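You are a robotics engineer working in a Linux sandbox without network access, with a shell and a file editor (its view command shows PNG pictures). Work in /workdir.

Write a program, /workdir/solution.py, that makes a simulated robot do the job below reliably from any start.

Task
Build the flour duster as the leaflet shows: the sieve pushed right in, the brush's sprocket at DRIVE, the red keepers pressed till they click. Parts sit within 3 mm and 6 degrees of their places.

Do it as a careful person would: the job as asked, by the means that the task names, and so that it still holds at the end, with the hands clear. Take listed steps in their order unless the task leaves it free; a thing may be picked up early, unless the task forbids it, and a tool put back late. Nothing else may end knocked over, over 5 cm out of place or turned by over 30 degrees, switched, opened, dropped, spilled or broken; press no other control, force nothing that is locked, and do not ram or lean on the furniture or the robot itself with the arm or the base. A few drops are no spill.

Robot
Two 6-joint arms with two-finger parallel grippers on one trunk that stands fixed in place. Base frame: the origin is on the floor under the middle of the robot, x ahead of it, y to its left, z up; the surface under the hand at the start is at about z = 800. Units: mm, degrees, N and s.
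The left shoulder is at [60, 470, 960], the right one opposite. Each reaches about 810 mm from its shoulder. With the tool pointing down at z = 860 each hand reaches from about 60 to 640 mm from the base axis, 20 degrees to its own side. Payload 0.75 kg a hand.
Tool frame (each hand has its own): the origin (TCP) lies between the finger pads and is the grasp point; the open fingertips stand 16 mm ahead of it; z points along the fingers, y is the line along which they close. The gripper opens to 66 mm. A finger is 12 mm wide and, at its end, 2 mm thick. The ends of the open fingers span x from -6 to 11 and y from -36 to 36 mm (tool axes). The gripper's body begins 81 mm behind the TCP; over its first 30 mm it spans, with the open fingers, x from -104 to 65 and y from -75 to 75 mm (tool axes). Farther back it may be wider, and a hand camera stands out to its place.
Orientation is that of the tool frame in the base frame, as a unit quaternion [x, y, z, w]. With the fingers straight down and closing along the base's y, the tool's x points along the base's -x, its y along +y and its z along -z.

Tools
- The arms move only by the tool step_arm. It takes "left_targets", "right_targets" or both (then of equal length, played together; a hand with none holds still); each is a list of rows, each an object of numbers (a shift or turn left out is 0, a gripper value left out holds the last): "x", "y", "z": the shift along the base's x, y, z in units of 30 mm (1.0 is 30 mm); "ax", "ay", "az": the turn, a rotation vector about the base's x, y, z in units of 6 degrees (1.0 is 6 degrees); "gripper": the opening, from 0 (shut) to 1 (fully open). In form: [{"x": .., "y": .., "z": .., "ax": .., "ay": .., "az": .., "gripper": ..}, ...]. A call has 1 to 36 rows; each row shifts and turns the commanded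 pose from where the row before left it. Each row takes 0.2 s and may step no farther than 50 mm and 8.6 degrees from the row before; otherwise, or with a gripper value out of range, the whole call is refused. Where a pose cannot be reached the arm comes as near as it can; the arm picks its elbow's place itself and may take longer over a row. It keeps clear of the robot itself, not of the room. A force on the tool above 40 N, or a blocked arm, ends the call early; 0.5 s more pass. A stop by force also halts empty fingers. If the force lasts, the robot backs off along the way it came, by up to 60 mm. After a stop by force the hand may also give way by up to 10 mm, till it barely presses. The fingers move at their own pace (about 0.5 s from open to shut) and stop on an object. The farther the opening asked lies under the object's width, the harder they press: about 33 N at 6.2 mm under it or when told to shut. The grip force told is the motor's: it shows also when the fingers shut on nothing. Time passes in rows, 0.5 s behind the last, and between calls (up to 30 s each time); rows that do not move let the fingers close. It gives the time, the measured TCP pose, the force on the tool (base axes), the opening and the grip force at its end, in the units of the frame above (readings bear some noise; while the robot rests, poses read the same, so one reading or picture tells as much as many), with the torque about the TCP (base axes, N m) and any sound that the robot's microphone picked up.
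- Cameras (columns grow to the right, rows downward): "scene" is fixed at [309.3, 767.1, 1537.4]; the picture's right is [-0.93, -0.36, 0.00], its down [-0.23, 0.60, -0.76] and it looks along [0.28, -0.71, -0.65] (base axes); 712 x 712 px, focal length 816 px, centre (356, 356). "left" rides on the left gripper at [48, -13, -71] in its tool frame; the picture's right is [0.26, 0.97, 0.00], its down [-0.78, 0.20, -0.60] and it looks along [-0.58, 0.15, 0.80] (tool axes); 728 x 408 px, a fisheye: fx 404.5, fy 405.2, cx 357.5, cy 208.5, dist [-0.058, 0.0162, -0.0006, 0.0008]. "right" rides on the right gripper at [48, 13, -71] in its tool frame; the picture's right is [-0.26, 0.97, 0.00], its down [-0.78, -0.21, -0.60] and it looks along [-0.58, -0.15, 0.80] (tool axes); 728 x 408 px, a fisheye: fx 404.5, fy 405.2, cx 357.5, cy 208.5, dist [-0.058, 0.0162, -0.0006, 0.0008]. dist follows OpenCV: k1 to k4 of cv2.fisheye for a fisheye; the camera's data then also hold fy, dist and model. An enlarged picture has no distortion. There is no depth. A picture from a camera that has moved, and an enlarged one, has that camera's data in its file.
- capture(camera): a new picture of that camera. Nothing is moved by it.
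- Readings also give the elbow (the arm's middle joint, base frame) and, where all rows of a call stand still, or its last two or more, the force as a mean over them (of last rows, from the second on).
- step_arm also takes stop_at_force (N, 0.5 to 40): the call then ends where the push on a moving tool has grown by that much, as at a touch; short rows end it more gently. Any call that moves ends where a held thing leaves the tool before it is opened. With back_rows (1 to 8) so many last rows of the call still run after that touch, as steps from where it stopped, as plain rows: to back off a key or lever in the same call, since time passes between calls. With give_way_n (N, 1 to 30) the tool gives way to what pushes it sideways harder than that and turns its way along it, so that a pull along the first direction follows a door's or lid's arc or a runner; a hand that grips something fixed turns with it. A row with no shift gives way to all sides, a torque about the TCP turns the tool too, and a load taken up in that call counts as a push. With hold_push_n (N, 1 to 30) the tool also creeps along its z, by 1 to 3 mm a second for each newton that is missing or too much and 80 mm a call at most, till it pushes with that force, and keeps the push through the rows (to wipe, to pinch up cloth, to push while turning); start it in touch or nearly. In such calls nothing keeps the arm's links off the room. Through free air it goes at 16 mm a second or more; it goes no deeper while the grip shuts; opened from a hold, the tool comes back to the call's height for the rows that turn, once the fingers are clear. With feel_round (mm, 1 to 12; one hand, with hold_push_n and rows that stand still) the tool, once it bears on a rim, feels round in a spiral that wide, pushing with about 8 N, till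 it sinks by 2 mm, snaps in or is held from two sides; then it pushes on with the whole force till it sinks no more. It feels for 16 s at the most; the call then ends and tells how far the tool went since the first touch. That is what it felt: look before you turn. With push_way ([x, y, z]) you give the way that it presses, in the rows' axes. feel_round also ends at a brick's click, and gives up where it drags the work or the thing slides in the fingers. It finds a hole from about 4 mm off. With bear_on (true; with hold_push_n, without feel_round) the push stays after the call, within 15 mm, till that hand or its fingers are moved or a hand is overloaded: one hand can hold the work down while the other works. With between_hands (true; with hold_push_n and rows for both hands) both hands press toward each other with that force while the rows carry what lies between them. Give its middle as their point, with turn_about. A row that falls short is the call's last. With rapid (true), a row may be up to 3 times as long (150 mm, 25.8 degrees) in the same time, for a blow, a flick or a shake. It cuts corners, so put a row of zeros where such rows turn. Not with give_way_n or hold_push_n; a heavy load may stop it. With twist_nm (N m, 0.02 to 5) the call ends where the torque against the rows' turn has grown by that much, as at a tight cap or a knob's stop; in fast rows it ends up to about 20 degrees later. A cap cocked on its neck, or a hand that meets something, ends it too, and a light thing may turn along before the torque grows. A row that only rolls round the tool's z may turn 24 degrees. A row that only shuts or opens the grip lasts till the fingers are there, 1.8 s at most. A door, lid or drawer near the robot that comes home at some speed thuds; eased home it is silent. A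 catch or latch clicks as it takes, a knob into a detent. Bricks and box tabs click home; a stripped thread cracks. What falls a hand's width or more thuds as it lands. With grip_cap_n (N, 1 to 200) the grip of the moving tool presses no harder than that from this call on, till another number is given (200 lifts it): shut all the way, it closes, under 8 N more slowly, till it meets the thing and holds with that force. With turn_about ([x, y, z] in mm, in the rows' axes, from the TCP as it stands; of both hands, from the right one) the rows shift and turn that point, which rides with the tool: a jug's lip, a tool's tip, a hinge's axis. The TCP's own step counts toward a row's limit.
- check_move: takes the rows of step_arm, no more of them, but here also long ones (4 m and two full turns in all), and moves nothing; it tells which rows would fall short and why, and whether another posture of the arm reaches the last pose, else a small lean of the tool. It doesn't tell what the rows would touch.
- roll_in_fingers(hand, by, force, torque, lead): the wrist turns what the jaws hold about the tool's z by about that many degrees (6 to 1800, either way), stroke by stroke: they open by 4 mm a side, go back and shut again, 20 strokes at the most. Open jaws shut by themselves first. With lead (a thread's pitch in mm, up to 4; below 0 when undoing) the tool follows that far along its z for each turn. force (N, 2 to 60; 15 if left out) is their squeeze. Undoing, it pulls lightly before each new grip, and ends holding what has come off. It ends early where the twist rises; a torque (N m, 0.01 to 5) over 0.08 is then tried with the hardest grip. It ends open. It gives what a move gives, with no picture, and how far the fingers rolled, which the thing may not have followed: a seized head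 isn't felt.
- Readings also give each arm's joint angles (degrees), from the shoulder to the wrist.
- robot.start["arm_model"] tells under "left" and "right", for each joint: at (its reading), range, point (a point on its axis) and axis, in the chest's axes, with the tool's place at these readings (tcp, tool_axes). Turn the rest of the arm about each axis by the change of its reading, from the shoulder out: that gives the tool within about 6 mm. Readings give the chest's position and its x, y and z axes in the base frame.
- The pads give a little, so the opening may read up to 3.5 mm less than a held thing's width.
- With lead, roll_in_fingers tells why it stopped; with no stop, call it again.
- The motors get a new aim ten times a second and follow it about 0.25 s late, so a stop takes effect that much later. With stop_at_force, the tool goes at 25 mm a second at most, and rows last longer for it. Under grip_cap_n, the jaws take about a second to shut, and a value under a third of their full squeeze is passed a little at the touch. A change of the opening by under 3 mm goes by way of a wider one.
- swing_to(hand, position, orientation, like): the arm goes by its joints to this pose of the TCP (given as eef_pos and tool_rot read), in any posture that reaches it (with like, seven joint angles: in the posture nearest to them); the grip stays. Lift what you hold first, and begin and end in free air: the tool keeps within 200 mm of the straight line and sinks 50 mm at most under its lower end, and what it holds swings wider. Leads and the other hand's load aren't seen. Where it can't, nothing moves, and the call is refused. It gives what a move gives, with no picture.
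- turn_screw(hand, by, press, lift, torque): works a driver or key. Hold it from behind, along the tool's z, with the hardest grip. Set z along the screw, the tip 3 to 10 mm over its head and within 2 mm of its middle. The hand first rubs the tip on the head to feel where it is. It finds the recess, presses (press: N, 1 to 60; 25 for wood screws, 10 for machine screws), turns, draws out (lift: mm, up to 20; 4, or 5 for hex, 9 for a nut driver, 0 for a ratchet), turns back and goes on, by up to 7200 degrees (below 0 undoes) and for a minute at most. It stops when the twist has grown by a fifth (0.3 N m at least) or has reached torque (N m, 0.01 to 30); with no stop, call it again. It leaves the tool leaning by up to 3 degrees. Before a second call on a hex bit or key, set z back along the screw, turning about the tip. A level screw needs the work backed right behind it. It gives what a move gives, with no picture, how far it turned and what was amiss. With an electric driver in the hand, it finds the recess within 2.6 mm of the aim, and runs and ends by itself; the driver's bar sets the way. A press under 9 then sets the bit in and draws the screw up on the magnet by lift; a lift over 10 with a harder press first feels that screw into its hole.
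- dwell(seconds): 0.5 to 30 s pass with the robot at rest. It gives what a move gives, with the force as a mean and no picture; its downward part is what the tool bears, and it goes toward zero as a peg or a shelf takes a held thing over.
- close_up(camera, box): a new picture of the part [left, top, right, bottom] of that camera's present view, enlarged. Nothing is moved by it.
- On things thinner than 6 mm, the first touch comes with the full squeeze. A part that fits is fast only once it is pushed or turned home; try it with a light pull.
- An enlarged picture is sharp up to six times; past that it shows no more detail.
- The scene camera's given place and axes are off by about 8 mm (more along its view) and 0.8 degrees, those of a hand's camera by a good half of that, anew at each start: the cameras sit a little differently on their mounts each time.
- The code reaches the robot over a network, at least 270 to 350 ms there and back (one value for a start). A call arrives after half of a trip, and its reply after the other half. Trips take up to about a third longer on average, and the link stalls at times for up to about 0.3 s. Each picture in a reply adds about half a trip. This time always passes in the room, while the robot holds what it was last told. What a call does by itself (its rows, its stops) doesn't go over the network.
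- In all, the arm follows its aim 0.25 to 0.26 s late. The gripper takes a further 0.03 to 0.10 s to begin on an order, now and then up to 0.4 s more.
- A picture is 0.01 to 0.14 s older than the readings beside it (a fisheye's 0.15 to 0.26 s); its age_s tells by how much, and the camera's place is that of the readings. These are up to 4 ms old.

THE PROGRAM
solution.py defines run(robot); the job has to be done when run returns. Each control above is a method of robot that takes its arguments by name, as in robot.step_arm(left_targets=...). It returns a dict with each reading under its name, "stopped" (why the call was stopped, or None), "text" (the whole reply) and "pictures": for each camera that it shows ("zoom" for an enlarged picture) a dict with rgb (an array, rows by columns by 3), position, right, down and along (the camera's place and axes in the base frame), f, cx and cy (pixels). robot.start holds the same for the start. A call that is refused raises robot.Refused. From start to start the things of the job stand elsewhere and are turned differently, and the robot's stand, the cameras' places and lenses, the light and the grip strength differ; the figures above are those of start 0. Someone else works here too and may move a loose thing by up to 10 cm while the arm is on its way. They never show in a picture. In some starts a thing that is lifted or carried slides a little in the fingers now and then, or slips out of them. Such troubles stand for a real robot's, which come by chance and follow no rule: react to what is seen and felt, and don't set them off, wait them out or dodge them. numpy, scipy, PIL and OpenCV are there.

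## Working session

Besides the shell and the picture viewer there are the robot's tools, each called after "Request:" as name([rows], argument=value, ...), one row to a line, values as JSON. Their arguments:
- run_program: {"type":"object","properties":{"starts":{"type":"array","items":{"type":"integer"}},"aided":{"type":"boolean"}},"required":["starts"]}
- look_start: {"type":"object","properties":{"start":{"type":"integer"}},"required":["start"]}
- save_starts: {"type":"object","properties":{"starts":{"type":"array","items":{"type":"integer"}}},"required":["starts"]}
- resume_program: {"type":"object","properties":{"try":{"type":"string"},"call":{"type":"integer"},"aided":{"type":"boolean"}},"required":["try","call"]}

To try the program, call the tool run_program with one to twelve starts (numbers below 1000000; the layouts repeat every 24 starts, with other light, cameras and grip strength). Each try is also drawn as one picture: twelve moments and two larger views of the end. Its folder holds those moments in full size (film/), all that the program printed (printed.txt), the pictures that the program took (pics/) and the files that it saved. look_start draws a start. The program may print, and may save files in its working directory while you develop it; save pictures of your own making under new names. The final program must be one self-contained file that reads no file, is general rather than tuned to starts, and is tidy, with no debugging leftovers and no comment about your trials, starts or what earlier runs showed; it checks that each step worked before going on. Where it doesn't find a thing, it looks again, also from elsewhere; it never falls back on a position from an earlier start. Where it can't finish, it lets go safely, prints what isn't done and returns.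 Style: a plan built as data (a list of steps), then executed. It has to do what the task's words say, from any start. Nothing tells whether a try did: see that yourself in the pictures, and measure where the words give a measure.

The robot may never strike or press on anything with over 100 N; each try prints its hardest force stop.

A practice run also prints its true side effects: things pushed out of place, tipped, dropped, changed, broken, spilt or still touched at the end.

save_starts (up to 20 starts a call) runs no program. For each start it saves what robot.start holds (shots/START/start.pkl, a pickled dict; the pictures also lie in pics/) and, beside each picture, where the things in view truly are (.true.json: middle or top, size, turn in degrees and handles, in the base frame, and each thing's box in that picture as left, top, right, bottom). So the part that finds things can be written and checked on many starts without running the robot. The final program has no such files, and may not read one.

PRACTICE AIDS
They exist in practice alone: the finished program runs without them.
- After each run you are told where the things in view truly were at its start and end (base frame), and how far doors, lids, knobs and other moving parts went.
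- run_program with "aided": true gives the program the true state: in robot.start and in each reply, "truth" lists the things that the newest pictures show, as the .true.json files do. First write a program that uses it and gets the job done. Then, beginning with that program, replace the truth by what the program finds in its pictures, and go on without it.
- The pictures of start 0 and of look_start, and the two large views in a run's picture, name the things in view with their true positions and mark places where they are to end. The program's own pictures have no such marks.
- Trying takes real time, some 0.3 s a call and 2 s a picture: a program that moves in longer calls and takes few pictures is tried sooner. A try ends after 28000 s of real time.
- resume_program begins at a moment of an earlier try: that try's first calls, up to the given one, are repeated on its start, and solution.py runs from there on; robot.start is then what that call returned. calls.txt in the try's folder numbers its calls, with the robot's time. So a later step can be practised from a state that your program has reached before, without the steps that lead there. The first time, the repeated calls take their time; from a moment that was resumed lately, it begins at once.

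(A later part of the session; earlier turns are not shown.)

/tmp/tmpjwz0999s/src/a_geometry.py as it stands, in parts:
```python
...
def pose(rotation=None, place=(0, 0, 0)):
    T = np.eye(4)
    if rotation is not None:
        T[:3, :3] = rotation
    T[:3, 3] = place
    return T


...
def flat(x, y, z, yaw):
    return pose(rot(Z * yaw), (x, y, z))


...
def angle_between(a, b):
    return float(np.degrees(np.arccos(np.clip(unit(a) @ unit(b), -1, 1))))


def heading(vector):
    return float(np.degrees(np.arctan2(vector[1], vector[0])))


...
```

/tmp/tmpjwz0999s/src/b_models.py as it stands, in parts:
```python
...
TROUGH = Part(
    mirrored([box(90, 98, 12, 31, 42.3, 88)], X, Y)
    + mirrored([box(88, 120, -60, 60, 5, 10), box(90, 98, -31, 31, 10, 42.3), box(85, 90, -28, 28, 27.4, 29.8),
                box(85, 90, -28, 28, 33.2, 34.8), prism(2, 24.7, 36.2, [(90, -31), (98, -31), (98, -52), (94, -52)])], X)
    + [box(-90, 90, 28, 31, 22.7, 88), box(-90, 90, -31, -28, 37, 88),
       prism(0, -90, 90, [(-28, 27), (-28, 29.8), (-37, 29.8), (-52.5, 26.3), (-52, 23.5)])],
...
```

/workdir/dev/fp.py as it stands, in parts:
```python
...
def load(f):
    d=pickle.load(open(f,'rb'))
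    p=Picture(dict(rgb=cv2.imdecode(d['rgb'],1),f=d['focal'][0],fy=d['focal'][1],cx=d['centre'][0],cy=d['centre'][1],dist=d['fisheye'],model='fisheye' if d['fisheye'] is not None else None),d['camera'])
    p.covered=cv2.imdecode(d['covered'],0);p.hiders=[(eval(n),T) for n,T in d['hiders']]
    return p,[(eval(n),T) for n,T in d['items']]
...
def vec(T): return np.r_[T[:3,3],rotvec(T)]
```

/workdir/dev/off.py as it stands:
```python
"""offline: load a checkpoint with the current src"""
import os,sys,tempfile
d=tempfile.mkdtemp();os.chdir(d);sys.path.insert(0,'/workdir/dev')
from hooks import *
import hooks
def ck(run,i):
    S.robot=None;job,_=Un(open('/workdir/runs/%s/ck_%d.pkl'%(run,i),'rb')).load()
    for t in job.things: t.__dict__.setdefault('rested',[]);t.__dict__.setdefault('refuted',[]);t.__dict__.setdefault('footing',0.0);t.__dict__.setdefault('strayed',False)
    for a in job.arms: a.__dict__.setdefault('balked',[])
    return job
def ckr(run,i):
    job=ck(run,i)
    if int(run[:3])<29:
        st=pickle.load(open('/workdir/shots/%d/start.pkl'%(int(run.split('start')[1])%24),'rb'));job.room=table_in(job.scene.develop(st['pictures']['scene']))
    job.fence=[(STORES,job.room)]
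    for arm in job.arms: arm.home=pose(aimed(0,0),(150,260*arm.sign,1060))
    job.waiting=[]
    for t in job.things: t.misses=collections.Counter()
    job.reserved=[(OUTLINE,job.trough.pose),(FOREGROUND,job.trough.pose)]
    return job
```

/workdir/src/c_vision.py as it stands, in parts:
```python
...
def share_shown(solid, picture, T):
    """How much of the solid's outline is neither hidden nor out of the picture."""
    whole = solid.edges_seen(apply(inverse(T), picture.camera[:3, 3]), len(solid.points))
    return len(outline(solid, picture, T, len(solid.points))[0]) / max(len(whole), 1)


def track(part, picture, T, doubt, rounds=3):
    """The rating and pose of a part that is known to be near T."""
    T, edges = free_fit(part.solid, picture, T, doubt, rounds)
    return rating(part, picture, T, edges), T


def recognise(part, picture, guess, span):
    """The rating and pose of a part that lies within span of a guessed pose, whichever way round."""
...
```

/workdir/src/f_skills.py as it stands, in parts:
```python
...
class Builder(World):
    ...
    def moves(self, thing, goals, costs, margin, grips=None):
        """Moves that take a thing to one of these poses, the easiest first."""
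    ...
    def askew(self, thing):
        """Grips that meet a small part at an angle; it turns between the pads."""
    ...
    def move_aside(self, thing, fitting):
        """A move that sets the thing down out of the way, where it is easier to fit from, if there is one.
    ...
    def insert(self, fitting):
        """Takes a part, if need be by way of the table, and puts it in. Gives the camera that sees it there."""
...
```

```bash
cd /workdir; cat > /tmp/t1.py <<'E'
import sys;sys.path.insert(0,'/workdir/dev')
from off import *
job=ck('054_start208',7)
for t in job.things: print(t.name, None if t.pose is None else (t.pose[:3,3].round(), t.pose[2,2].round(2)), t.seat is not None)
print([ (T[:3,3].round(),heading(T[:,0])) for T in job.boards])
th=[t for t in job.things if t.part is BEARING and t.seat is None][0]
th.pose=pose(rot(Z*142.4)@rot(X*180),(561,146,TABLE+19))
for margin,gr in ((5,None),(5,job.askew(th)),(0.5,th.part.grips+job.askew(th))):
    ms=job.moves(th,th.pose[None],np.zeros(1),margin,gr)
    print(margin,len(ms),sorted({(m.arm.name,m.grip.width,int(angle_between((th.pose@m.grip.pose)[:3,2],-Z))) for m in ms}))
print(job.move_aside(th,BEARINGS_IN[1]))
print(job.move_aside(th,None))
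E
python /tmp/t1.py
```

```text
trough (array([411.,  36., 801.]), np.float64(1.0)) False
lid (array([ 741., -297.,  808.]), np.float64(1.0)) False
sieve (array([398.,  55., 830.]), np.float64(1.0)) True
brush (array([ 570., -257.,  830.]), np.float64(1.0)) False
keeper (array([500., 184., 800.]), np.float64(1.0)) False
keeper (array([632., 389., 808.]), np.float64(1.0)) False
bearing (array([561., 145., 818.]), np.float64(-1.0)) False
bearing (array([489.,  89., 843.]), np.float64(1.0)) True
[(array([693., 381., 800.]), 88.5), (array([ 636., -243.,  800.]), 6.000000000000001)]
5 0 []
5 60 [('left', 15.2, 7), ('left', 15.2, 15), ('left', 15.2, 22), ('left', 15.2, 30), ('left', 15.2, 37), ('left', 15.2, 45), ('left', 15.2, 52), ('left', 32, 30), ('left', 32, 37), ('left', 32, 45)]
0.5 60 [('left', 15.2, 7), ('left', 15.2, 15), ('left', 15.2, 22), ('left', 15.2, 30), ('left', 15.2, 37), ('left', 15.2, 45), ('left', 15.2, 52), ('left', 32, 30), ('left', 32, 37), ('left', 32, 45)]
None
Move(arm=<d_arm.Arm object at 0x7f3647b99160>, grip=Grip(pose=array([[ 0.8, -0.2, -0.5,  3.5],
       [ 0.2,  1. , -0.1,  0.7],
       [ 0.5, -0. ,  0.9, -1.3],
       [ 0. ,  0. ,  0. ,  1. ]]), width=32, opening=51.0, cost=2.4444444444444446), goal=array([[ -1. ,   0.1,   0. , 580. ],
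       [  0.1,   1. ,   0. , 175. ],
       [  0. ,   0. ,  -1. , 818.2],
       [  0. ,   0. ,   0. ,   1. ]]))
```

```bash
cd /workdir; grep -v "== step\|  ray" runs/054_start217/trace.txt | awk -F'[][ ]' '$2>=196 && $2<=310' | cut -c1-170 | head -90; sed -n 225,386p src/c_vision.py
```

```text
[196 462s]   reach 1 [ 0.1 -0.3 -1.5] (2,)
[197 464s]   push lag [ 0.6 -0.7 -1.8] F [-10.5, -2.0, 2.5] w 65.6
[199 466s]   reach 2 [ 1.9 -0.6  0.1] (1.3, 2)
[200 468s]   took w 55.2
[201 469s] insert lid q [ 46.  55.  38.  37.  80. -82.]
[204 480s] trough by left 0.54 moved [ 1.4 -0.3  0.1 -0.   0.4  0.1] (391.7 51.9 0.0 y-147.0 t0.2) err [ 4.6 -3.2  0. ] y-1 tilt 0
[204 480s] hold lid True 0.43 w55.2 moved [ 4.3  2.3  0.5  0.3 -0.3  0.5] err [ 3.6 -2.9  0.4] y0 tilt 3
[204 480s]   NOT PAST 0.3s
[206 487s] trough by left 0.56 moved [-1.  -0.3  0.2 -0.1 -0.3  0.1] (391.6 52.5 0.3 y-146.9 t0.2) err [ 4.8 -2.6  0.3] y-1 tilt 0
[206 487s] hold lid True 0.44 w55.2 moved [ 0.6 -2.2  0.6 -0.4 -0.4  0.7] err [ 6.4 -1.8  0.5] y-0 tilt 3
[206 487s] PRINT put the lid on: the lid has shifted in the fingers
[208 491s]   NOT PAST 0.2s
[210 495s] spot trough left 1.95 (391.9 51.9 0.4 y-147.1 t0.2) err [ 5.  -3.   0.4] y-1 tilt 0 1.0s
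[210 495s] move_aside 0.3s
[210 495s] set_down lid (440.0 -70.0 0.0 y-150.0 t0.0) q [  34.   47.   68.   41.   68. -104.]
[213 506s] hold lid True 0.34 w55.2 moved [-2.8 -0.8  3.7  0.1 -1.  -0.8] err [1.7 1.6 1.1] y-1 tilt 2
[214 510s]   reach 1 [-1.8 -1.8 -1.4] (3,)
[215 512s]   push lag [-0.7  0.2 -1.2] F [-8.6, -7.4, 3.0] w 55.2
[220 520s] spot lid right 1.78 (443.1 -71.1 -1.6 y30.2 t0.6) err [ 4.  -0.3 -1.6] y-1 tilt 0 0.8s
[220 520s] take lid right w14 pad [ 0.   0.  19.5] tilt 23 q [ 49.  35.  87. -12.  37.  27.]
[222 523s] refine lid edges 0.39 rating 1.55 (443.5 -71.2 0.2 y30.0 t0.7) moved 1.9 0.9 err [ 4.6 -0.4  0.2] y-1 tilt 0
[224 527s]   push lag [-0.2 -0.6 -0.4] F [-6.9, -7.6, 2.7] w 33.9
[225 528s]   took w 13.3
[226 530s] insert lid q [ 61.  44.  54. -12.  63.  31.]
[227 532s] STOPPED stopped in row 8 (right hand): the held thing left the tool; the commanded pose is now the measured one
[227 532s] PRINT put the lid on: the right arm did not get there: stopped in row 8 (right hand): the held thing left the tool; the commanded pose is now the measured one
[231 536s] spot trough right 1.31 (404.3 63.6 0.4 y-147.4 t0.3) err [17.1  8.6  0.4] y-1 tilt 0 0.8s
[234 541s] spot lid scene 0.73 (457.7 -74.1 -18.6 y25.0 t1.0) err [ 16.7 -17.4 -18.6] y0 tilt 0 0.8s
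[235 541s] spot lid scene 0.88 (509.7 -30.6 3.3 y125.5 t53.9) err [81.4 24.  -3.2] y-79 tilt 0 1.0s
[236 541s] spot lid scene 0.88 (484.8 2.8 42.9 y124.1 t52.7) err [56.1 56.5 36.6] y-81 tilt 0 0.9s
[237 541s] spot lid scene 0.72 (403.2 -19.8 95.7 y150.5 t133.7) err [-42.2  47.9  68.7] y-54 tilt 0 0.7s
[240 563s] spot lid left 1.64 (442.8 -58.1 3.0 y25.3 t0.3) err [ 1.8 -1.1  3. ] y0 tilt 0 0.7s
[242 568s] spot lid left 1.82 (446.3 -60.5 0.7 y24.6 t0.3) err [ 5.4 -3.6  0.7] y-0 tilt 0 0.8s
[242 568s] take lid right w14 pad [ 0.   0.  19.5] tilt 30 q [ 51.  35.  89. -25.  31.  46.]
[245 576s] refine lid edges 0.45 rating 1.67 (446.5 -57.2 0.3 y24.2 t0.8) moved 3.3 0.7 err [ 5.7 -0.4  0.3] y-1 tilt 0
[247 580s]   reach 1 [ 0.4 -0.9 -0.5] (2,)
[248 581s]   push lag [-2.  -0.8 -2.7] F [-6.5, -7.4, 2.1] w 33.8
[250 584s]   reach 2 [ 1.  -0.5  0.3] (1.3, 2)
[251 585s]   took w 13.0
[252 586s] insert lid q [ 62.  43.  58. -18.  54.  36.]
[253 590s] FORCED DROP lid 10 10 (404.6 67.5 116.8 y33.0 t0.3)
[256 594s] PRINT put the lid on: forced drop
[260 599s] spot trough right 0.59 (381.6 60.8 -9.1 y-140.6 t3.0) err [-3.8  7.5 -9.1] y5 tilt 0 1.1s
[263 604s] spot trough scene 0.60 (360.1 115.6 7.9 y35.1 t5.3) err [-26.2  56.6   7.7] y-179 tilt 0 1.0s
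[264 604s] spot trough scene 0.59 (745.0 74.4 10.0 y89.6 t2.5) err [357.5  17.5  10. ] y-124 tilt 0 1.1s
[265 604s] spot trough scene 0.60 (360.5 115.0 7.3 y35.1 t5.1) err [-25.8  56.2   7.1] y-179 tilt 0 0.9s
[268 612s] spot trough left 0.84 (713.4 128.7 -3.9 y93.0 t3.4) err [327.   71.2  -4. ] y-121 tilt 0 0.9s
[269 612s] spot trough left 0.25 (364.7 201.2 12.7 y113.3 t3.4) err [-22.3 148.8  12.6] y-101 tilt 0 1.1s
[270 612s] spot trough left 0.22 (404.2 159.3 -7.2 y89.3 t5.6) err [ 14.3 107.5  -7.4] y-125 tilt 0 1.1s
[274 622s] spot trough right 0.13 (389.3 -156.1 -12.4 y105.1 t1.6) err [   1.7 -212.2  -12.4] y-109 tilt 0 0.9s
[275 622s] spot trough right 0.78 (806.5 -88.8 -11.4 y-90.6 t7.1) err [ 414.1 -144.9  -11.7] y55 tilt 0 1.0s
[276 622s] spot trough right 0.37 (409.3 -160.2 -10.1 y74.9 t6.2) err [  25.7 -211.9  -10.4] y-139 tilt 0 1.1s
[279 630s] spot trough right 2.30 (889.5 -18.6 9.7 y-73.8 t12.0) err [497.4 -81.2   8.7] y72 tilt 0 0.8s
[281 636s] spot trough right 0.34 (890.1 11.5 -8.5 y22.6 t4.9) err [506.6 -44.8  -8.6] y169 tilt 0 1.0s
[284 642s] spot trough scene 0.50 (371.0 100.4 -9.1 y33.3 t1.3) err [-15.7  44.5  -9.1] y179 tilt 0 1.1s
[285 642s] spot trough scene 0.56 (754.6 66.6 -0.1 y87.1 t0.7) err [367.1  11.7  -0.1] y-127 tilt 0 1.0s
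[286 642s] spot trough scene 0.47 (354.7 118.9 0.5 y32.9 t3.0) err [-30.6  62.3   0.5] y179 tilt 0 1.0s
[289 650s] spot trough left 0.28 (381.2 227.4 -6.1 y-65.5 t3.3) err [ -6.4 169.9  -6.2] y81 tilt 0 1.0s
[290 650s] spot trough left 1.16 (765.4 131.6 17.9 y93.1 t5.6) err [381.9  74.1  17.7] y-121 tilt 0 1.2s
[291 650s] spot trough left 0.61 (402.7 64.4 13.4 y-147.9 t3.1) err [16.3 11.7 13.4] y-2 tilt 0 0.9s
[295 660s] spot trough right 0.14 (365.2 -151.6 0.9 y93.8 t1.7) err [ -22.  -207.9    0.8] y-120 tilt 0 1.0s
[296 660s] spot trough right 0.36 (407.8 -164.4 -7.8 y74.5 t6.2) err [  23.6 -215.5   -8.1] y-140 tilt 0 1.2s
[297 660s] spot trough right 0.71 (795.0 -88.8 2.0 y89.5 t1.8) err [ 408.6 -145.1    1.9] y-124 tilt 0 0.9s
[300 668s] spot trough right 2.97 (887.4 -6.9 -3.8 y-67.2 t3.3) err [501.6 -64.2  -3.9] y79 tilt 0 0.6s
[302 673s] spot trough right 0.45 (832.5 17.2 0.7 y-85.7 t7.1) err [446.6 -43.1   0.3] y60 tilt 0 0.9s
[302 673s] PRINT put the lid on: the trough cannot be made out
[307 680s] spot trough scene 0.58 (370.8 103.2 -9.4 y34.5 t4.3) err [-15.2  45.1  -9.5] y-180 tilt 0 0.6s
[308 680s] spot trough scene 0.59 (745.2 74.3 9.8 y89.6 t2.5) err [357.7  17.4   9.7] y-124 tilt 0 0.9s
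[309 680s] spot trough scene 0.49 (356.5 116.9 3.9 y32.8 t0.2) err [-30.4  61.9   3.9] y179 tilt 0 1.0s
        pixels = picture.project(points)
        along = picture.project(points + solid.along[index] @ R.T) - pixels
        way = np.round(np.arctan2(along[:, 1], along[:, 0]) / np.pi * 8 + 4).astype(int) % 8
        at = np.clip(pixels * shrink - origin - slide, 0, 95).astype(int)
        scores = maps[way, at[:, 1], at[:, 0]].mean(0)
        if part.colour:
            area = picture.paint(np.zeros((96, 96), np.uint8), part.coloured[part.colour], T, shrink, origin + slide)
            ring = cv2.dilate(area, np.ones((7, 7), np.uint8)) - area
            kernel = (area / max(area.sum(), 1) - ring / max(ring.sum(), 1)).astype(np.float32)
            scores = scores + 0.6 * cv2.matchTemplate(colour, kernel, cv2.TM_CCORR)
        row, column = np.unravel_index(scores.argmax(), scores.shape)
        middle = picture.on_plane(picture.project(place) + (np.array([column, row]) - slide) / shrink, place[2])
        found.append((float(scores.max()), pose(R, middle - R @ solid.middle)))
    return sorted(found, key=lambda f: -f[0])


def colour_match(part, picture, T, name):
    """One of the part's colours within its outline less that just outside, from -1 to 1.
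    A long part that lies partly behind the trough may be judged by the rest."""
    shrink = min(1.0, 60 / part.solid.radius / picture.scale(T[:3, 3]))
    size = tuple((picture.size * shrink).astype(int))
    area = picture.paint(np.zeros(size[::-1], np.uint8), part.coloured[name], T, shrink)
    ring = cv2.dilate(area, np.ones((9, 9), np.uint8)) - area
    colour = cv2.resize(picture.mask(name), size, interpolation=cv2.INTER_AREA)
    covers = [cv2.resize(picture.covered, size, interpolation=cv2.INTER_NEAREST)]
    if part.tumbled and picture.hidden(apply(T, part.solid.skin), 0).mean() > 0.15:
        covers += [picture.paint(covers[0].copy(), solid.pieces, S, shrink)
                   for solid, S in picture.hiders if solid is TROUGH.solid]

    def contrast(covered):
        inside, outside = colour[(area > 0) & (covered == 0)], colour[(ring > 0) & (covered == 0)]
        return float(inside.mean() - outside.mean()) if len(inside) > 0.2 * area.sum() and len(outside) else 0.0

    return max(map(contrast, covers))


def tinted(part, picture, T):
    """The share of a part's coloured edges, as far as they are in sight, along which the picture has that colour."""
    index, pixels, normals = outline(part.solid, picture, T, 600)
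    rows = np.array([c == part.colour for c in part.solid.colours])[part.solid.owner[index]]
    sides = pixels[rows, None] + normals[rows, None] * np.array([[-3], [3]])
    return float(sample(picture.mask(part.colour), sides).max(1).mean()) if rows.sum() > 10 else 0.0


def rating(part, picture, T, edges):
    """How well the picture bears out a pose; a part that is really there gets about 1.5 to 2."""
    if part.colour is None:
        return edges / 0.29
    return edges / 0.6 + sum(colour_match(part, picture, T, name) * (1.05 if name == part.colour else 0.5)
                             for name in part.coloured)


def share_shown(solid, picture, T):
    """How much of the solid's outline is neither hidden nor out of the picture."""
    whole = solid.edges_seen(apply(inverse(T), picture.camera[:3, 3]), len(solid.points))
    return len(outline(solid, picture, T, len(solid.points))[0]) / max(len(whole), 1)


def track(part, picture, T, doubt, rounds=3):
    """The rating and pose of a part that is known to be near T."""
    T, edges = free_fit(part.solid, picture, T, doubt, rounds)
    return rating(part, picture, T, edges), T


def recognise(part, picture, guess, span):
    """The rating and pose of a part that lies within span of a guessed pose, whichever way round."""
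    small = part.solid.radius < 50
    rough, fine = ((1.5, 8, 7, 7), (1, 4, 4, 4)) if small else ((4, 14, 4, 4), (2, 6, 2, 2))
    leaning = [rot(step) @ guess[:3, :3] for step in itertools.product((-8, 0, 8), repeat=3)
               if part.tumbled and guess[2, 2] < 0.985]
    guesses = search(part, picture, apply(guess, part.solid.middle), span, part.rotations + leaning)[:6 if small else 3]
    best = max((track(part, picture, T, rough, 1) for _, T in guesses), key=first)
    best = track(part, picture, best[1], fine)
    for _ in range(2):
        rivals = [track(part, picture, best[1] @ other, fine, 2) for other in part.lookalikes]
        best, last = max([best] + rivals, key=lambda found: found[0] + 0.06 * found[1][2, 2]), best
        if best is last:
            break
    return best


def chamfers(picture, T):
    """How well the picture bears out the chamfers at the foot of a keeper: from -0.45 to 0.45 for each corner of
    its flanges that stands out against the background."""
    eye, (r, g, b) = picture.camera[:3, 3], cv2.split(picture.rgb.astype(np.float32))
    redness, total = cv2.GaussianBlur(r - np.maximum(g, b), (0, 0), 0.8), 0.0
    for side, y in itertools.product((1, -1), (16, -16)):
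        lines = apply(T, [[(side * x, y, z) for z in np.arange(-1.45, 2.5, 0.1)] for x in (4.95, 6.6)])
        pixels, marks = picture.project(lines), lines[:, [10, 17, -1]].reshape(-1, 3)
        behind = (marks + 60 * unit(marks - eye))[[0, 1, 3]]
        hidden = KEEPER.solid.hides(apply(inverse(T), behind), apply(inverse(T), eye)).any() or picture.hidden(marks, 0.5).any()
        tones = sample(redness, pixels)
        full = tones[:, -6:].mean()
        if not hidden and picture.shows(pixels).all() and full > 25 and norm(pixels[0, 0] - pixels[0, -1]) > 8:
            filled = ramp(tones / full, 0.35, 0.65)
            if filled[:, 0].max() < 0.3 and filled[:, -1].min() > 0.7:
                total += np.clip(0.1 * (filled[1] - filled[0]).sum(), 0, 0.9) - 0.45
    return total


def blobs(part, picture, known=()):
    """Places on the table where the picture shows about as much of the part's colour as the part has,
    leaving out some known solids."""
    mask = picture.mask(part.colour) * (picture.covered == 0)
    for solid, T in known:
        mask = mask * (picture.area_of(solid.pieces, T, 2) == 0)
    if part.colour == 'white':
        grey = cv2.GaussianBlur(picture.rgb.min(2), (0, 0), 0.8)
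        mask = mask * (cv2.morphologyEx(grey, cv2.MORPH_TOPHAT, np.ones((41, 41), np.uint8)) > 45)
    mask = cv2.morphologyEx((mask > 0.4).astype(np.uint8), cv2.MORPH_CLOSE, np.ones((3, 3), np.uint8))
    _, _, stats, middles = cv2.connectedComponentsWithStats(mask)
    found = []
    for area, middle in zip(stats[1:, cv2.CC_STAT_AREA], middles[1:]):
        place = picture.on_plane(middle + 0.5, TABLE + 20)
        odd = abs(np.log(area / picture.scale(place) ** 2 / part.area))
        if odd < 1.3 and 200 < place[0] < 830 and abs(place[1]) < 620:
            found.append((odd, place))
    return [place for _, place in sorted(found, key=first)[:12]]


def boards_in(picture):
    """The poses of the green boards."""
    mask = cv2.morphologyEx((picture.mask('green') > 0.5).astype(np.uint8), cv2.MORPH_OPEN, np.ones((3, 3), np.uint8))
    points = picture.on_plane(np.argwhere(mask)[:, ::-1] + 0.5, TABLE + 5)[:, :2]
    points = points[(points[:, 0] > 350) & (points[:, 0] < 900) & (np.abs(points[:, 1]) < 600)]
    found = []
    while len(points) > 2000:
        best = (0,)
        for yaw in np.arange(0, 90, 1.5):
            R = rot(Z * yaw)[:2, :2]
            turned = points @ R
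            origin = turned.min(0) - 140
            cells = ((turned - origin) / 3).astype(int)
            counts = np.zeros(cells.max(0) + 48, np.float32)
            np.add.at(counts, tuple(cells.T), 1)
            inside = sum(cv2.boxFilter(counts, -1, (side, side), normalize=False) for side in (83, 87, 91))
            at = np.unravel_index(inside.argmax(), inside.shape)
            best = max(best, (inside[at], yaw, *(R @ (origin + 3 * np.array(at) + 1.5))))
        T = flat(best[2], best[3], TABLE, best[1])
        taken = np.abs((points - T[:2, 3]) @ T[:2, :2]).max(1) < 150
        if taken.sum() / picture.scale(T[:3, 3]) ** 2 < 10000:
            break
        found.append(T)
        points = points[~taken]
    return found


def table_in(picture):
    """The pose of the table's near right corner, from the bright rim round its dark top, if that is seen."""
    grey = picture.tone.mean(2)

    def rim(yaw, inward, offsets, stretch):
        points = offsets[:, None, None] * inward + stretch[:, None] * (X + Y - inward) + Z * TABLE
        pixels = picture.project(points @ rot(Z * yaw).T)
        tones = np.lib.stride_tricks.sliding_window_view(sample(grey, pixels), 18, 0)
        contrast = (ramp(tones[..., 0] - tones[..., 3:].max(-1), 0, 30) * picture.shows(pixels[:-17])).mean(1)
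        return contrast.max(), offsets[np.flatnonzero(contrast >= 0.75 * contrast.max())[-1]]

    (near, x), yaw = max((rim(yaw, X, np.arange(130, 400, 2.5), np.arange(-450, 450, 6)), yaw)
                         for yaw in np.arange(-12, 12, 0.3))
    right, y = rim(yaw, Y, np.arange(-720, -400, 2.5), np.arange(x, x + 560, 6))
    return turn(Z, yaw) @ shift(x, y, TABLE) if min(near, right) > 0.1 else None
```

```bash
cd /workdir; ls runs/054_start217/fits | grep jpg | sed -n '/^25/p;/^26/p;/^29/p' | tr '\n' ' '; python mont.py v/a.png 3 500 runs/054_start217/fits/260_spot_trough.jpg runs/054_start217/fits/263_spot_trough.jpg runs/054_start217/fits/291_spot_trough.jpg; sed -n 196,226p src/c_vision.py; cat dev/fp.py
```

```text
260_spot_trough.jpg 263_spot_trough.jpg 264_spot_trough.jpg 265_spot_trough.jpg 268_spot_trough.jpg 269_spot_trough.jpg 290_spot_trough.jpg 291_spot_trough.jpg 295_spot_trough.jpg 296_spot_trough.jpg 297_spot_trough.jpg 
def search(part, picture, place, span, rotations):
    """Slides the part, in each of these rotations, over the picture within span of a place.
    Gives (score, pose) for each rotation, best first."""
    solid, eye = part.solid, picture.camera[:3, 3]
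    shrink = min(1.0, 30 / solid.radius / picture.scale(place))
    slide = int(span * picture.scale(place) * shrink) + 1
    half = 48 + slide
    origin = picture.project(place) * shrink - half

    def window(image, border):
        blurred = cv2.GaussianBlur(image, (0, 0), 0.45 / shrink)
        return cv2.warpAffine(blurred, np.c_[np.eye(2) * shrink, shrink / 2 - 0.5 - origin], (2 * half,) * 2,
                              borderMode=border)

    free = window((picture.covered == 0).astype(np.float32), cv2.BORDER_CONSTANT)
    tone = window(picture.tone, cv2.BORDER_REPLICATE)
    dx, dy = cv2.Sobel(tone, -1, 1, 0) / 8, cv2.Sobel(tone, -1, 0, 1) / 8
    slopes = np.array([np.linalg.norm(dx * np.cos(a) + dy * np.sin(a), axis=2) for a in np.arange(8) * np.pi / 8])
    maps = [cv2.GaussianBlur(np.maximum(s - 0.8 * t, 0) / (s + 8) * free, (0, 0), 0.8)
            for s, t in zip(slopes, np.roll(slopes, 4, 0))]
    maps = np.lib.stride_tricks.sliding_window_view(np.array(maps, np.float32), (2 * slide + 1,) * 2, (1, 2))
    if part.colour:
        colour = (window(picture.mask(part.colour), cv2.BORDER_REPLICATE) - 0.5) * free
    found = []
    for R in rotations:
        T = pose(R, place - R @ solid.middle)
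        index = solid.edges_seen(apply(inverse(T), eye), 150)
        points = apply(T, solid.points[index])
        pixels = picture.project(points)
        along = picture.project(points + solid.along[index] @ R.T) - pixels
"""load a saved fit picture"""
import sys,pickle; sys.path.insert(0,'/workdir/src')
from f_skills import *
np.set_printoptions(precision=2,suppress=True,linewidth=200)
def load(f):
    d=pickle.load(open(f,'rb'))
    p=Picture(dict(rgb=cv2.imdecode(d['rgb'],1),f=d['focal'][0],fy=d['focal'][1],cx=d['centre'][0],cy=d['centre'][1],dist=d['fisheye'],model='fisheye' if d['fisheye'] is not None else None),d['camera'])
    p.covered=cv2.imdecode(d['covered'],0);p.hiders=[(eval(n),T) for n,T in d['hiders']]
    return p,[(eval(n),T) for n,T in d['items']]
def draw(p,items,z=1):
    im=cv2.resize(p.rgb[:,:,::-1],None,fx=z,fy=z,interpolation=cv2.INTER_CUBIC).copy()
    for k,(solid,T) in enumerate(items):
        for a in outline(solid,p,T,700)[1]: cv2.circle(im,tuple(np.round((a*z-.5)*8).astype(int)),7,[(255,255,0),(0,0,255),(0,255,0)][k%3],-1,cv2.LINE_AA,3)
    return im
def vec(T): return np.r_[T[:3,3],rotvec(T)]
```

View /workdir/v/a.png

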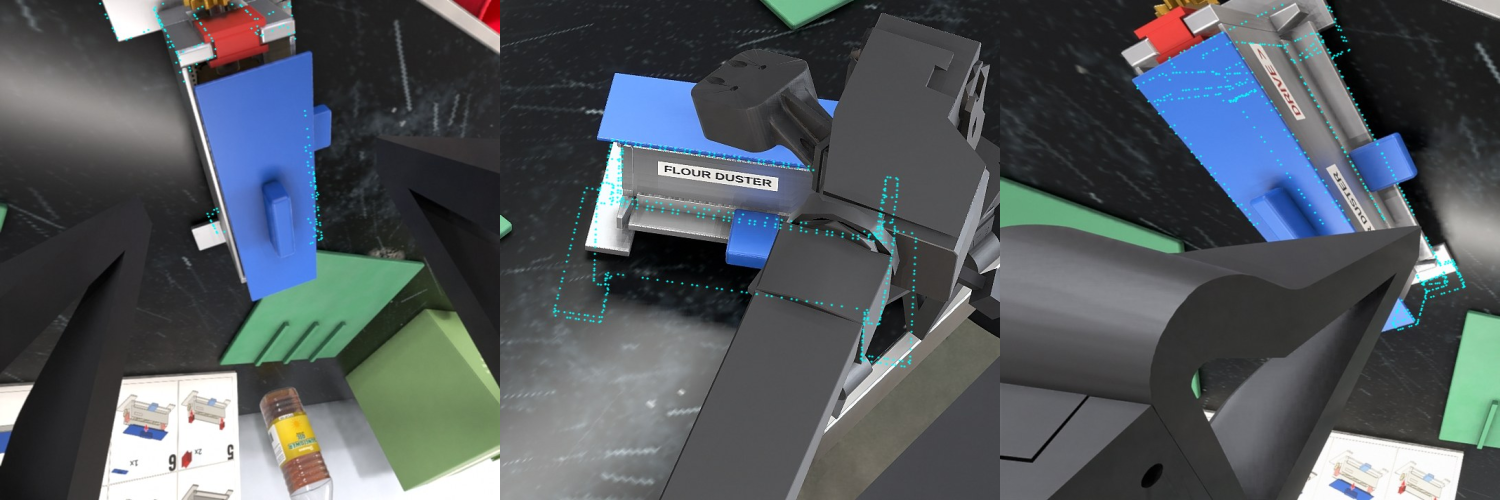

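```bash
cd /workdir; sed -n 100,195p src/c_vision.py; cat > /tmp/t2.py <<'E'
import sys;sys.path.insert(0,'/workdir/dev')
from fp import *
for n in ('231','260','291'):
    p,items=load('/workdir/runs/054_start217/fits/%s_spot_trough.pkl'%n)
    print(n,len(p.hiders))
    for g in (flat(391.9,51.9,TABLE,-147.1),flat(404.3,63.6,TABLE,-147.4)):
        s,T=track(TROUGH,p,g,(4,14,4,4),1); s2,T2=track(TROUGH,p,T,(2,6,2,2))
        print('  track',round(s,2),vec(T),round(s2,2),vec(T2))
        s,T=recognise(TROUGH,p,g,30); print('  recog',round(s,2),vec(T))
E
python /tmp/t2.py
```

```text
def sample(image, pixels):
    at = (pixels - 0.5).astype(np.float32)
    return cv2.remap(image, at[..., 0], at[..., 1], cv2.INTER_LINEAR, borderMode=cv2.BORDER_REPLICATE)


def outline(solid, picture, T, most):
    """The solid's edge points that the picture shows: their numbers, pixels and normals."""
    eye, seen = picture.camera[:3, 3], inverse(picture.camera) @ T
    points = apply(seen, solid.points)
    within = (points[:, 2] > 10) & picture.shows(picture.pixels(points))
    index = thinned(solid.edges_seen(apply(inverse(T), eye), 2 * most, within), most)
    index = index[~picture.hidden(apply(T, solid.points[index]), 0.3)]
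    pixels = picture.pixels(apply(seen, solid.points[index]))
    along = unit(picture.pixels(apply(seen, solid.points[index] + 0.1 * solid.along[index])) - pixels)
    return index, pixels, along[:, ::-1] * (-1, 1)


def edges_near(solid, picture, index, pixels, normals, reach, keep=5):
    """For each edge point, the offsets and strengths of the picture's edges along its normal."""
    steps = np.arange(-int(reach) - 2, int(reach) + 3)
    line = pixels[:, None] + normals[:, None] * steps[:, None]
    along = normals[:, None, ::-1] * (-1, 1)
    tones = np.array([sample(picture.tone, line + aside * along) for aside in (-3, -1, 1, 3)])
    slopes = (tones[:, :, 2:] - tones[:, :, :-2]) / 3.5
    mean = slopes.mean(0)
    slope = np.sqrt(np.einsum('nsc,nsc->ns', mean, mean))
    uneven = np.sqrt(np.einsum('ansc,ansc->ns', slopes - mean, slopes - mean) / 4)
    before, here, after = slope[:, :-2], slope[:, 1:-1], slope[:, 2:]
    strength = np.where((here > before) & (here >= after), np.maximum(here - uneven[:, 1:-1] - 0.4, 0), 0)
    strength = strength / (strength + np.float32(3)) * picture.shows(line[:, 2:-2], 0)
    for colour in set(solid.colours) - {None}:
        rows = np.array([c == colour for c in solid.colours])[solid.owner[index]]
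        if rows.any():
            like = sample(picture.mask(colour), line[rows])
            strength[rows] *= 0.1 + 0.9 * np.maximum(like[:, :-4], like[:, 4:])
    offset = steps[2:-2] + 0.5 * (before - after) / np.minimum(before - 2 * here + after, -1e-6)
    best = np.argsort(-strength, 1)[:, :keep]
    return np.take_along_axis(np.clip(offset, -reach - 1, reach + 1), best, 1), np.take_along_axis(strength, best, 1)


def fit(solid, picture, T, doubt, about, tries=24, seed=0):
    """Lays the solid's edges on the picture's. T is right within doubt: three shifts along the axes
    of about and three turns round them. Gives the pose and how well the edges match."""
    doubt, chance, moved = np.array(doubt, float), np.random.default_rng(seed), np.zeros(6)
    held = inverse(about) @ T
    for share in (1, 0.5, 0.2, 0, 0):
        index, pixels, normals = outline(solid, picture, T, 300 if share else 600)
        if len(index) < 15:
            return T, 0.0
        nudged = [picture.project(apply(nudge(about, moved + step) @ held, solid.points[index])) for step in np.eye(6) / 100]
        J = ((np.array(nudged) - pixels) * normals).sum(2).T * 100
        fine = max(0.7, 0.22 * picture.scale(apply(T, solid.middle)))
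        spread = share * np.sqrt(np.mean((J * doubt) ** 2) * 6)
        offset, strength = edges_near(solid, picture, index, pixels, normals, min(2 * spread + 4 * fine, 70))
        steps = chance.normal(size=(tries if share else 1, 6)) * doubt * share * 0.8
        steps[0] = 0
        for width in np.geomspace(max(spread / 3, 1.5 * fine), max(spread / 12, fine), 9 if share else 4):
            miss = (offset - (steps @ J.T)[..., None]).astype(np.float32) / np.float32(width)
            match = strength * np.exp(-0.5 * np.minimum(miss * miss, 60))
            belief = match / (match.sum(2, keepdims=True) + 0.15) * (40 / len(index) / width ** 2)
            normal = (J.T * belief.sum(2)[:, None]) @ J + np.diag(doubt ** -2.0)
            pull = (belief * offset).sum(2) @ J - moved / doubt ** 2
            steps = np.linalg.solve(normal, pull[..., None])[..., 0]
        scores = match.max(2).mean(1) - 0.002 * (((steps + moved) / doubt) ** 2).sum(1)
        moved = moved + steps[scores.argmax()]
        T = nudge(about, moved) @ held
    return T, float(scores.max())


def best_of(fits):
    return max(fits, key=lambda found: found[1])


def close_fit(solid, picture, T, doubt, about):
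    return best_of(fit(solid, picture, T, doubt, about, 36, seed) for seed in range(3))


def free_fit(solid, picture, T, doubt, rounds=4):
    """Fits again from the best pose so far till the match grows no better. doubt: mm across
    and along the view, degrees round the axes across it and round the view."""
    score = -1.0
    for seed in range(rounds):
        middle = apply(T, solid.middle)
        ray = unit(middle - picture.camera[:3, 3])
        across = unit(np.cross(picture.camera[:3, 1], ray))
        about = pose(np.array([across, np.cross(ray, across), ray]).T, middle)
        other, match = fit(solid, picture, T, np.array(doubt)[[0, 0, 1, 2, 2, 3]], about, 36 if seed else 24, seed)
        gain = match - score
        if gain > 0:
            T, score = other, match
        if gain < 0.01:
            break
    return T, score

231 8
  track 2.04 [ 392.24   55.98  800.28   -0.3    -0.23 -147.13] 2.04 [ 392.24   55.98  800.28   -0.3    -0.23 -147.13]
  recog 1.21 [ 405.99   86.97  787.11   -2.78    8.87 -146.93]
  track 1.51 [ 398.72   60.11  800.22    0.12   -0.15 -147.28] 1.52 [ 398.7    60.1   800.21    0.1    -0.16 -147.28]
  recog 2.04 [ 392.24   55.98  800.28   -0.3    -0.23 -147.13]
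260 9
  track 1.61 [ 393.03   55.8   798.81    0.34   -0.04 -147.29] 1.63 [ 393.19   55.94  798.47    0.39    0.05 -147.29]
  recog 0.81 [ 402.13   66.38  816.7     1.35    1.44 -147.16]
  track 0.96 [ 395.87   57.19  806.95   -6.35   -1.99 -146.91] 1.14 [ 401.22   61.01  797.61   -4.61   -2.45 -147.24]
  recog 0.7 [ 416.89   80.92  796.92    5.15   -2.17 -148.38]
291 9
  track 0.91 [ 391.61   51.49  800.22   -0.47   -1.91 -146.95] 1.0 [ 390.76   52.6   800.31   -1.27    0.18 -147.13]
  recog 0.69 [ 399.72   63.17  818.04    1.58   -5.03 -146.94]
  track 0.67 [ 399.94   65.    816.96    2.93   -1.13 -146.16] 0.67 [ 401.     64.18  817.68    4.18   -3.77 -145.99]
  recog 1.02 [ 390.74   52.61  800.32   -1.29    0.15 -147.13]
```

```bash
cd /workdir; ls runs/054_start217/fits | grep -c pkl; ls runs/054_start217/fits | grep "^279\|^300"; cat > /tmp/t3.py <<'E'
import sys,glob;sys.path.insert(0,'/workdir/dev')
from fp import *
for f in sorted(glob.glob('/workdir/runs/054_start21[0-7]/fits/*_spot_trough.pkl')):
    p,items=load(f)
    s,T=items[0]
    print(f.split('/')[3][-3:],f.split('/')[-1][:3],round(share_shown(s,p,T),2),int(T[0,3]),end=' | ')
E
python /tmp/t3.py
```

```text
251
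279_spot_trough.jpg
279_spot_trough.pkl
300_spot_trough.jpg
300_spot_trough.pkl
210 008 1.0 630 | 210 009 1.0 630 | 210 011 0.83 631 | 210 013 1.0 627 | 210 015 0.98 626 | 210 017 1.0 627 | 210 020 0.88 602 | 210 022 1.0 743 | 210 024 0.88 605 | 210 026 1.0 673 | 210 028 1.0 631 | 210 030 1.0 627 | 210 032 0.96 632 | 210 084 0.99 589 | 210 098 0.87 384 | 210 123 0.97 384 | 210 193 0.68 386 | 211 008 1.0 475 | 211 009 1.0 475 | 211 011 0.88 487 | 211 013 0.89 459 | 211 015 0.95 451 | 211 017 1.0 469 | 211 019 0.93 469 | 211 022 0.85 472 | 211 024 0.9 471 | 211 026 0.96 472 | 211 028 0.86 473 | 211 070 0.92 359 | 211 084 0.91 377 | 211 118 0.96 377 | 211 218 0.64 377 | 211 265 0.66 376 | 212 008 1.0 564 | 212 009 1.0 564 | 212 011 0.91 586 | 212 013 0.93 568 | 212 015 0.92 574 | 212 017 1.0 575 | 212 020 0.86 575 | 212 022 1.0 580 | 212 024 1.0 576 | 212 026 1.0 576 | 212 052 0.92 450 | 212 069 0.96 387 | 212 108 0.75 386 | 212 147 0.77 387 | 212 200 0.75 386 | 212 253 0.72 386 | 212 270 0.7 395 | 212 304 0.71 363 | 212 319 0.73 404 | 212 333 0.7 383 | 212 342 0.73 384 | 213 008 1.0 565 | 213 009 1.0 565 | 213 011 0.83 574 | 213 013 0.77 563 | 213 015 1.0 566 | 213 017 0.94 567 | 213 020 0.87 560 | 213 022 1.0 570 | 213 024 0.98 570 | 213 026 1.0 569 | 213 067 0.96 479 | 213 080 0.92 394 | 213 222 0.65 394 | 213 244 0.63 394 | 214 008 1.0 530 | 214 009 1.0 530 | 214 011 0.92 528 | 214 013 0.9 550 | 214 015 0.93 549 | 214 017 0.97 543 | 214 020 0.77 538 | 214 022 1.0 540 | 214 024 1.0 537 | 214 026 1.0 539 | 214 053 0.89 429 | 214 072 0.98 428 | 214 094 0.89 429 | 214 213 0.64 428 | 215 008 1.0 639 | 215 009 1.0 638 | 215 011 0.89 612 | 215 013 0.99 622 | 215 015 0.97 614 | 215 017 1.0 617 | 215 020 0.92 617 | 215 022 1.0 616 | 215 024 1.0 616 | 215 026 1.0 617 | 215 057 0.94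 368 | 215 073 0.94 376 | 215 107 0.98 377 | 215 172 0.74 377 | 215 228 0.71 377 | 215 283 0.72 377 | 215 339 0.71 376 | 215 394 0.72 376 | 215 449 0.73 377 | 215 504 0.72 377 | 216 008 1.0 601 | 216 009 1.0 601 | 216 011 0.96 601 | 216 013 0.99 603 | 216 015 1.0 603 | 216 017 1.0 600 | 216 020 0.73 599 | 216 022 0.99 603 | 216 024 1.0 605 | 216 026 0.97 606 | 216 075 0.97 382 | 216 095 0.94 382 | 216 117 0.97 382 | 216 230 0.64 382 | 217 008 1.0 623 | 217 009 1.0 622 | 217 011 0.79 614 | 217 013 1.0 623 | 217 015 0.97 625 | 217 017 0.99 624 | 217 020 0.7 620 | 217 022 1.0 620 | 217 024 0.98 617 | 217 026 1.0 621 | 217 051 0.91 391 | 217 210 0.5 391 | 217 231 0.58 404 | 217 260 0.27 381 | 217 263 0.95 360 | 217 264 1.0 744 | 217 265 0.94 360 | 217 268 0.65 713 | 217 269 0.76 364 | 217 270 0.65 404 | 217 274 0.91 389 | 217 275 0.94 806 | 217 276 0.67 409 | 217 279 0.07 889 | 217 281 0.46 890 | 217 284 1.0 370 | 217 285 1.0 754 | 217 286 1.0 354 | 217 289 0.95 381 | 217 290 0.82 765 | 217 291 0.7 402 | 217 295 0.92 365 | 217 296 0.67 407 | 217 297 0.85 795 | 217 300 0.04 887 | 217 302 0.92 832 | 217 307 1.0 370 | 217 308 1.0 745 | 217 309 1.0 356 | 217 312 0.65 696 | 217 313 0.76 400 | 217 314 0.37 458 | 217 318 0.91 387 | 217 319 0.67 407 | 217 320 0.93 795 | 217 323 0.11 863 | 217 325 0.79 808 | 217 328 1.0 365 | 217 329 1.0 744 | 217 330 1.0 355 | 217 333 0.85 780 | 217 334 0.87 379 | 217 335 0.46 430 | 217 339 0.89 388 | 217 340 0.67 409 | 217 341 0.84 790 | 217 344 0.15 851 | 217 346 0.77 823 | 217 349 1.0 369 | 217 350 1.0 749 | 217 351 1.0 361 | 217 354 0.65 708 | 217 355 0.92 379 | 217 356 0.52 458 | 217 360 0.83 396 | 217 361 0.67 407 | 217 362 0.86 789 | 217 365 0.11 872 | 217 367 0.58 923 | 217 372 1.0 368 | 217 373 1.0 753 | 217 374 1.0 360 | 217 377 0.76 789 |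 217 378 0.87 427 | 217 379 0.49 455 | 217 383 0.91 387 | 217 384 0.9 791 | 217 385 0.72 410 | 217 388 0.08 889 | 217 390 0.48 891 | 217 393 1.0 368 | 217 394 1.0 743 | 217 395 1.0 363 | 217 398 0.64 696 | 217 399 0.88 376 | 217 400 0.71 406 | 217 404 0.9 383 | 217 405 0.89 786 | 217 406 0.7 409 | 217 409 0.06 877 | 217 411 0.65 928 | 217 414 1.0 366 | 217 415 1.0 745 | 217 416 1.0 353 | 217 419 0.65 695 | 217 420 0.83 420 | 217 421 0.7 403 | 217 425 0.9 364 | 217 426 0.67 415 | 217 427 0.91 795 | 217 430 0.05 874 | 217 431 0.0 822 | 217 432 0.85 464 | 217 436 0.64 520 | 217 437 0.24 700 | 217 438 0.49 543 | 217 441 0.93 401 | 217 442 0.92 397 | 217 443 0.93 400 | 217 446 0.11 484 | 217 447 0.4 337 | 217 449 0.53 314 | 217 454 0.79 363 | 217 455 1.0 748 | 217 456 0.81 360 | 217 459 0.71 705 | 217 460 0.74 379 | 217 461 0.66 419 | 217 465 0.79 402 | 217 466 0.87 792 | 217 467 0.69 411 | 217 470 0.08 866 | 217 471 0.0 814 | 217 472 0.91 474 | 217 476 0.41 584 | 217 477 0.38 536 | 217 479 0.64 569 | 217 482 0.98 362 | 217 483 0.98 753 | 217 484 0.98 361 | 217 487 0.46 683 | 217 488 0.91 379 | 217 489 0.62 407 | 217 493 0.88 380 | 217 494 0.68 416 | 217 495 0.84 796 | 217 498 0.11 875 | 217 500 0.57 927 | 217 503 1.0 365 | 217 504 1.0 746 | 217 505 1.0 366 | 217 508 0.65 705 | 217 509 0.9 387 | 217 510 0.48 450 | 217 514 0.93 367 | 217 515 0.89 799 | 217 516 0.67 409 | 217 519 0.04 866 | 217 521 0.89 823 | 217 526 1.0 369 | 217 527 1.0 748 | 217 528 1.0 357 | 217 531 0.68 720 | 217 532 0.77 403 | 217 533 0.52 450 | 217 537 0.9 386 | 217 538 0.68 408 | 217 539 0.89 795 | 217 542 0.07 887 | 217 544 0.55 943 | 217 547 1.0 374 | 217 548 1.0 745 | 217 549 1.0 350 | 217 552 0.69 704 | 217 553 0.84 420 | 217 554 0.69 426 | 217 558 0.69 402 | 217 559 0.86 784 | 217 560 0.66 427 | 217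 563 0.11 861 | 217 565 0.81 850 | 217 568 1.0 364 | 217 569 1.0 744 | 217 570 1.0 354 | 217 573 0.65 709 | 217 574 0.85 426 | 217 575 0.49 448 | 217 579 0.9 385 | 217 580 0.86 804 | 217 581 0.69 412 | 217 584 0.11 887 | 217 586 0.53 923 | 
```

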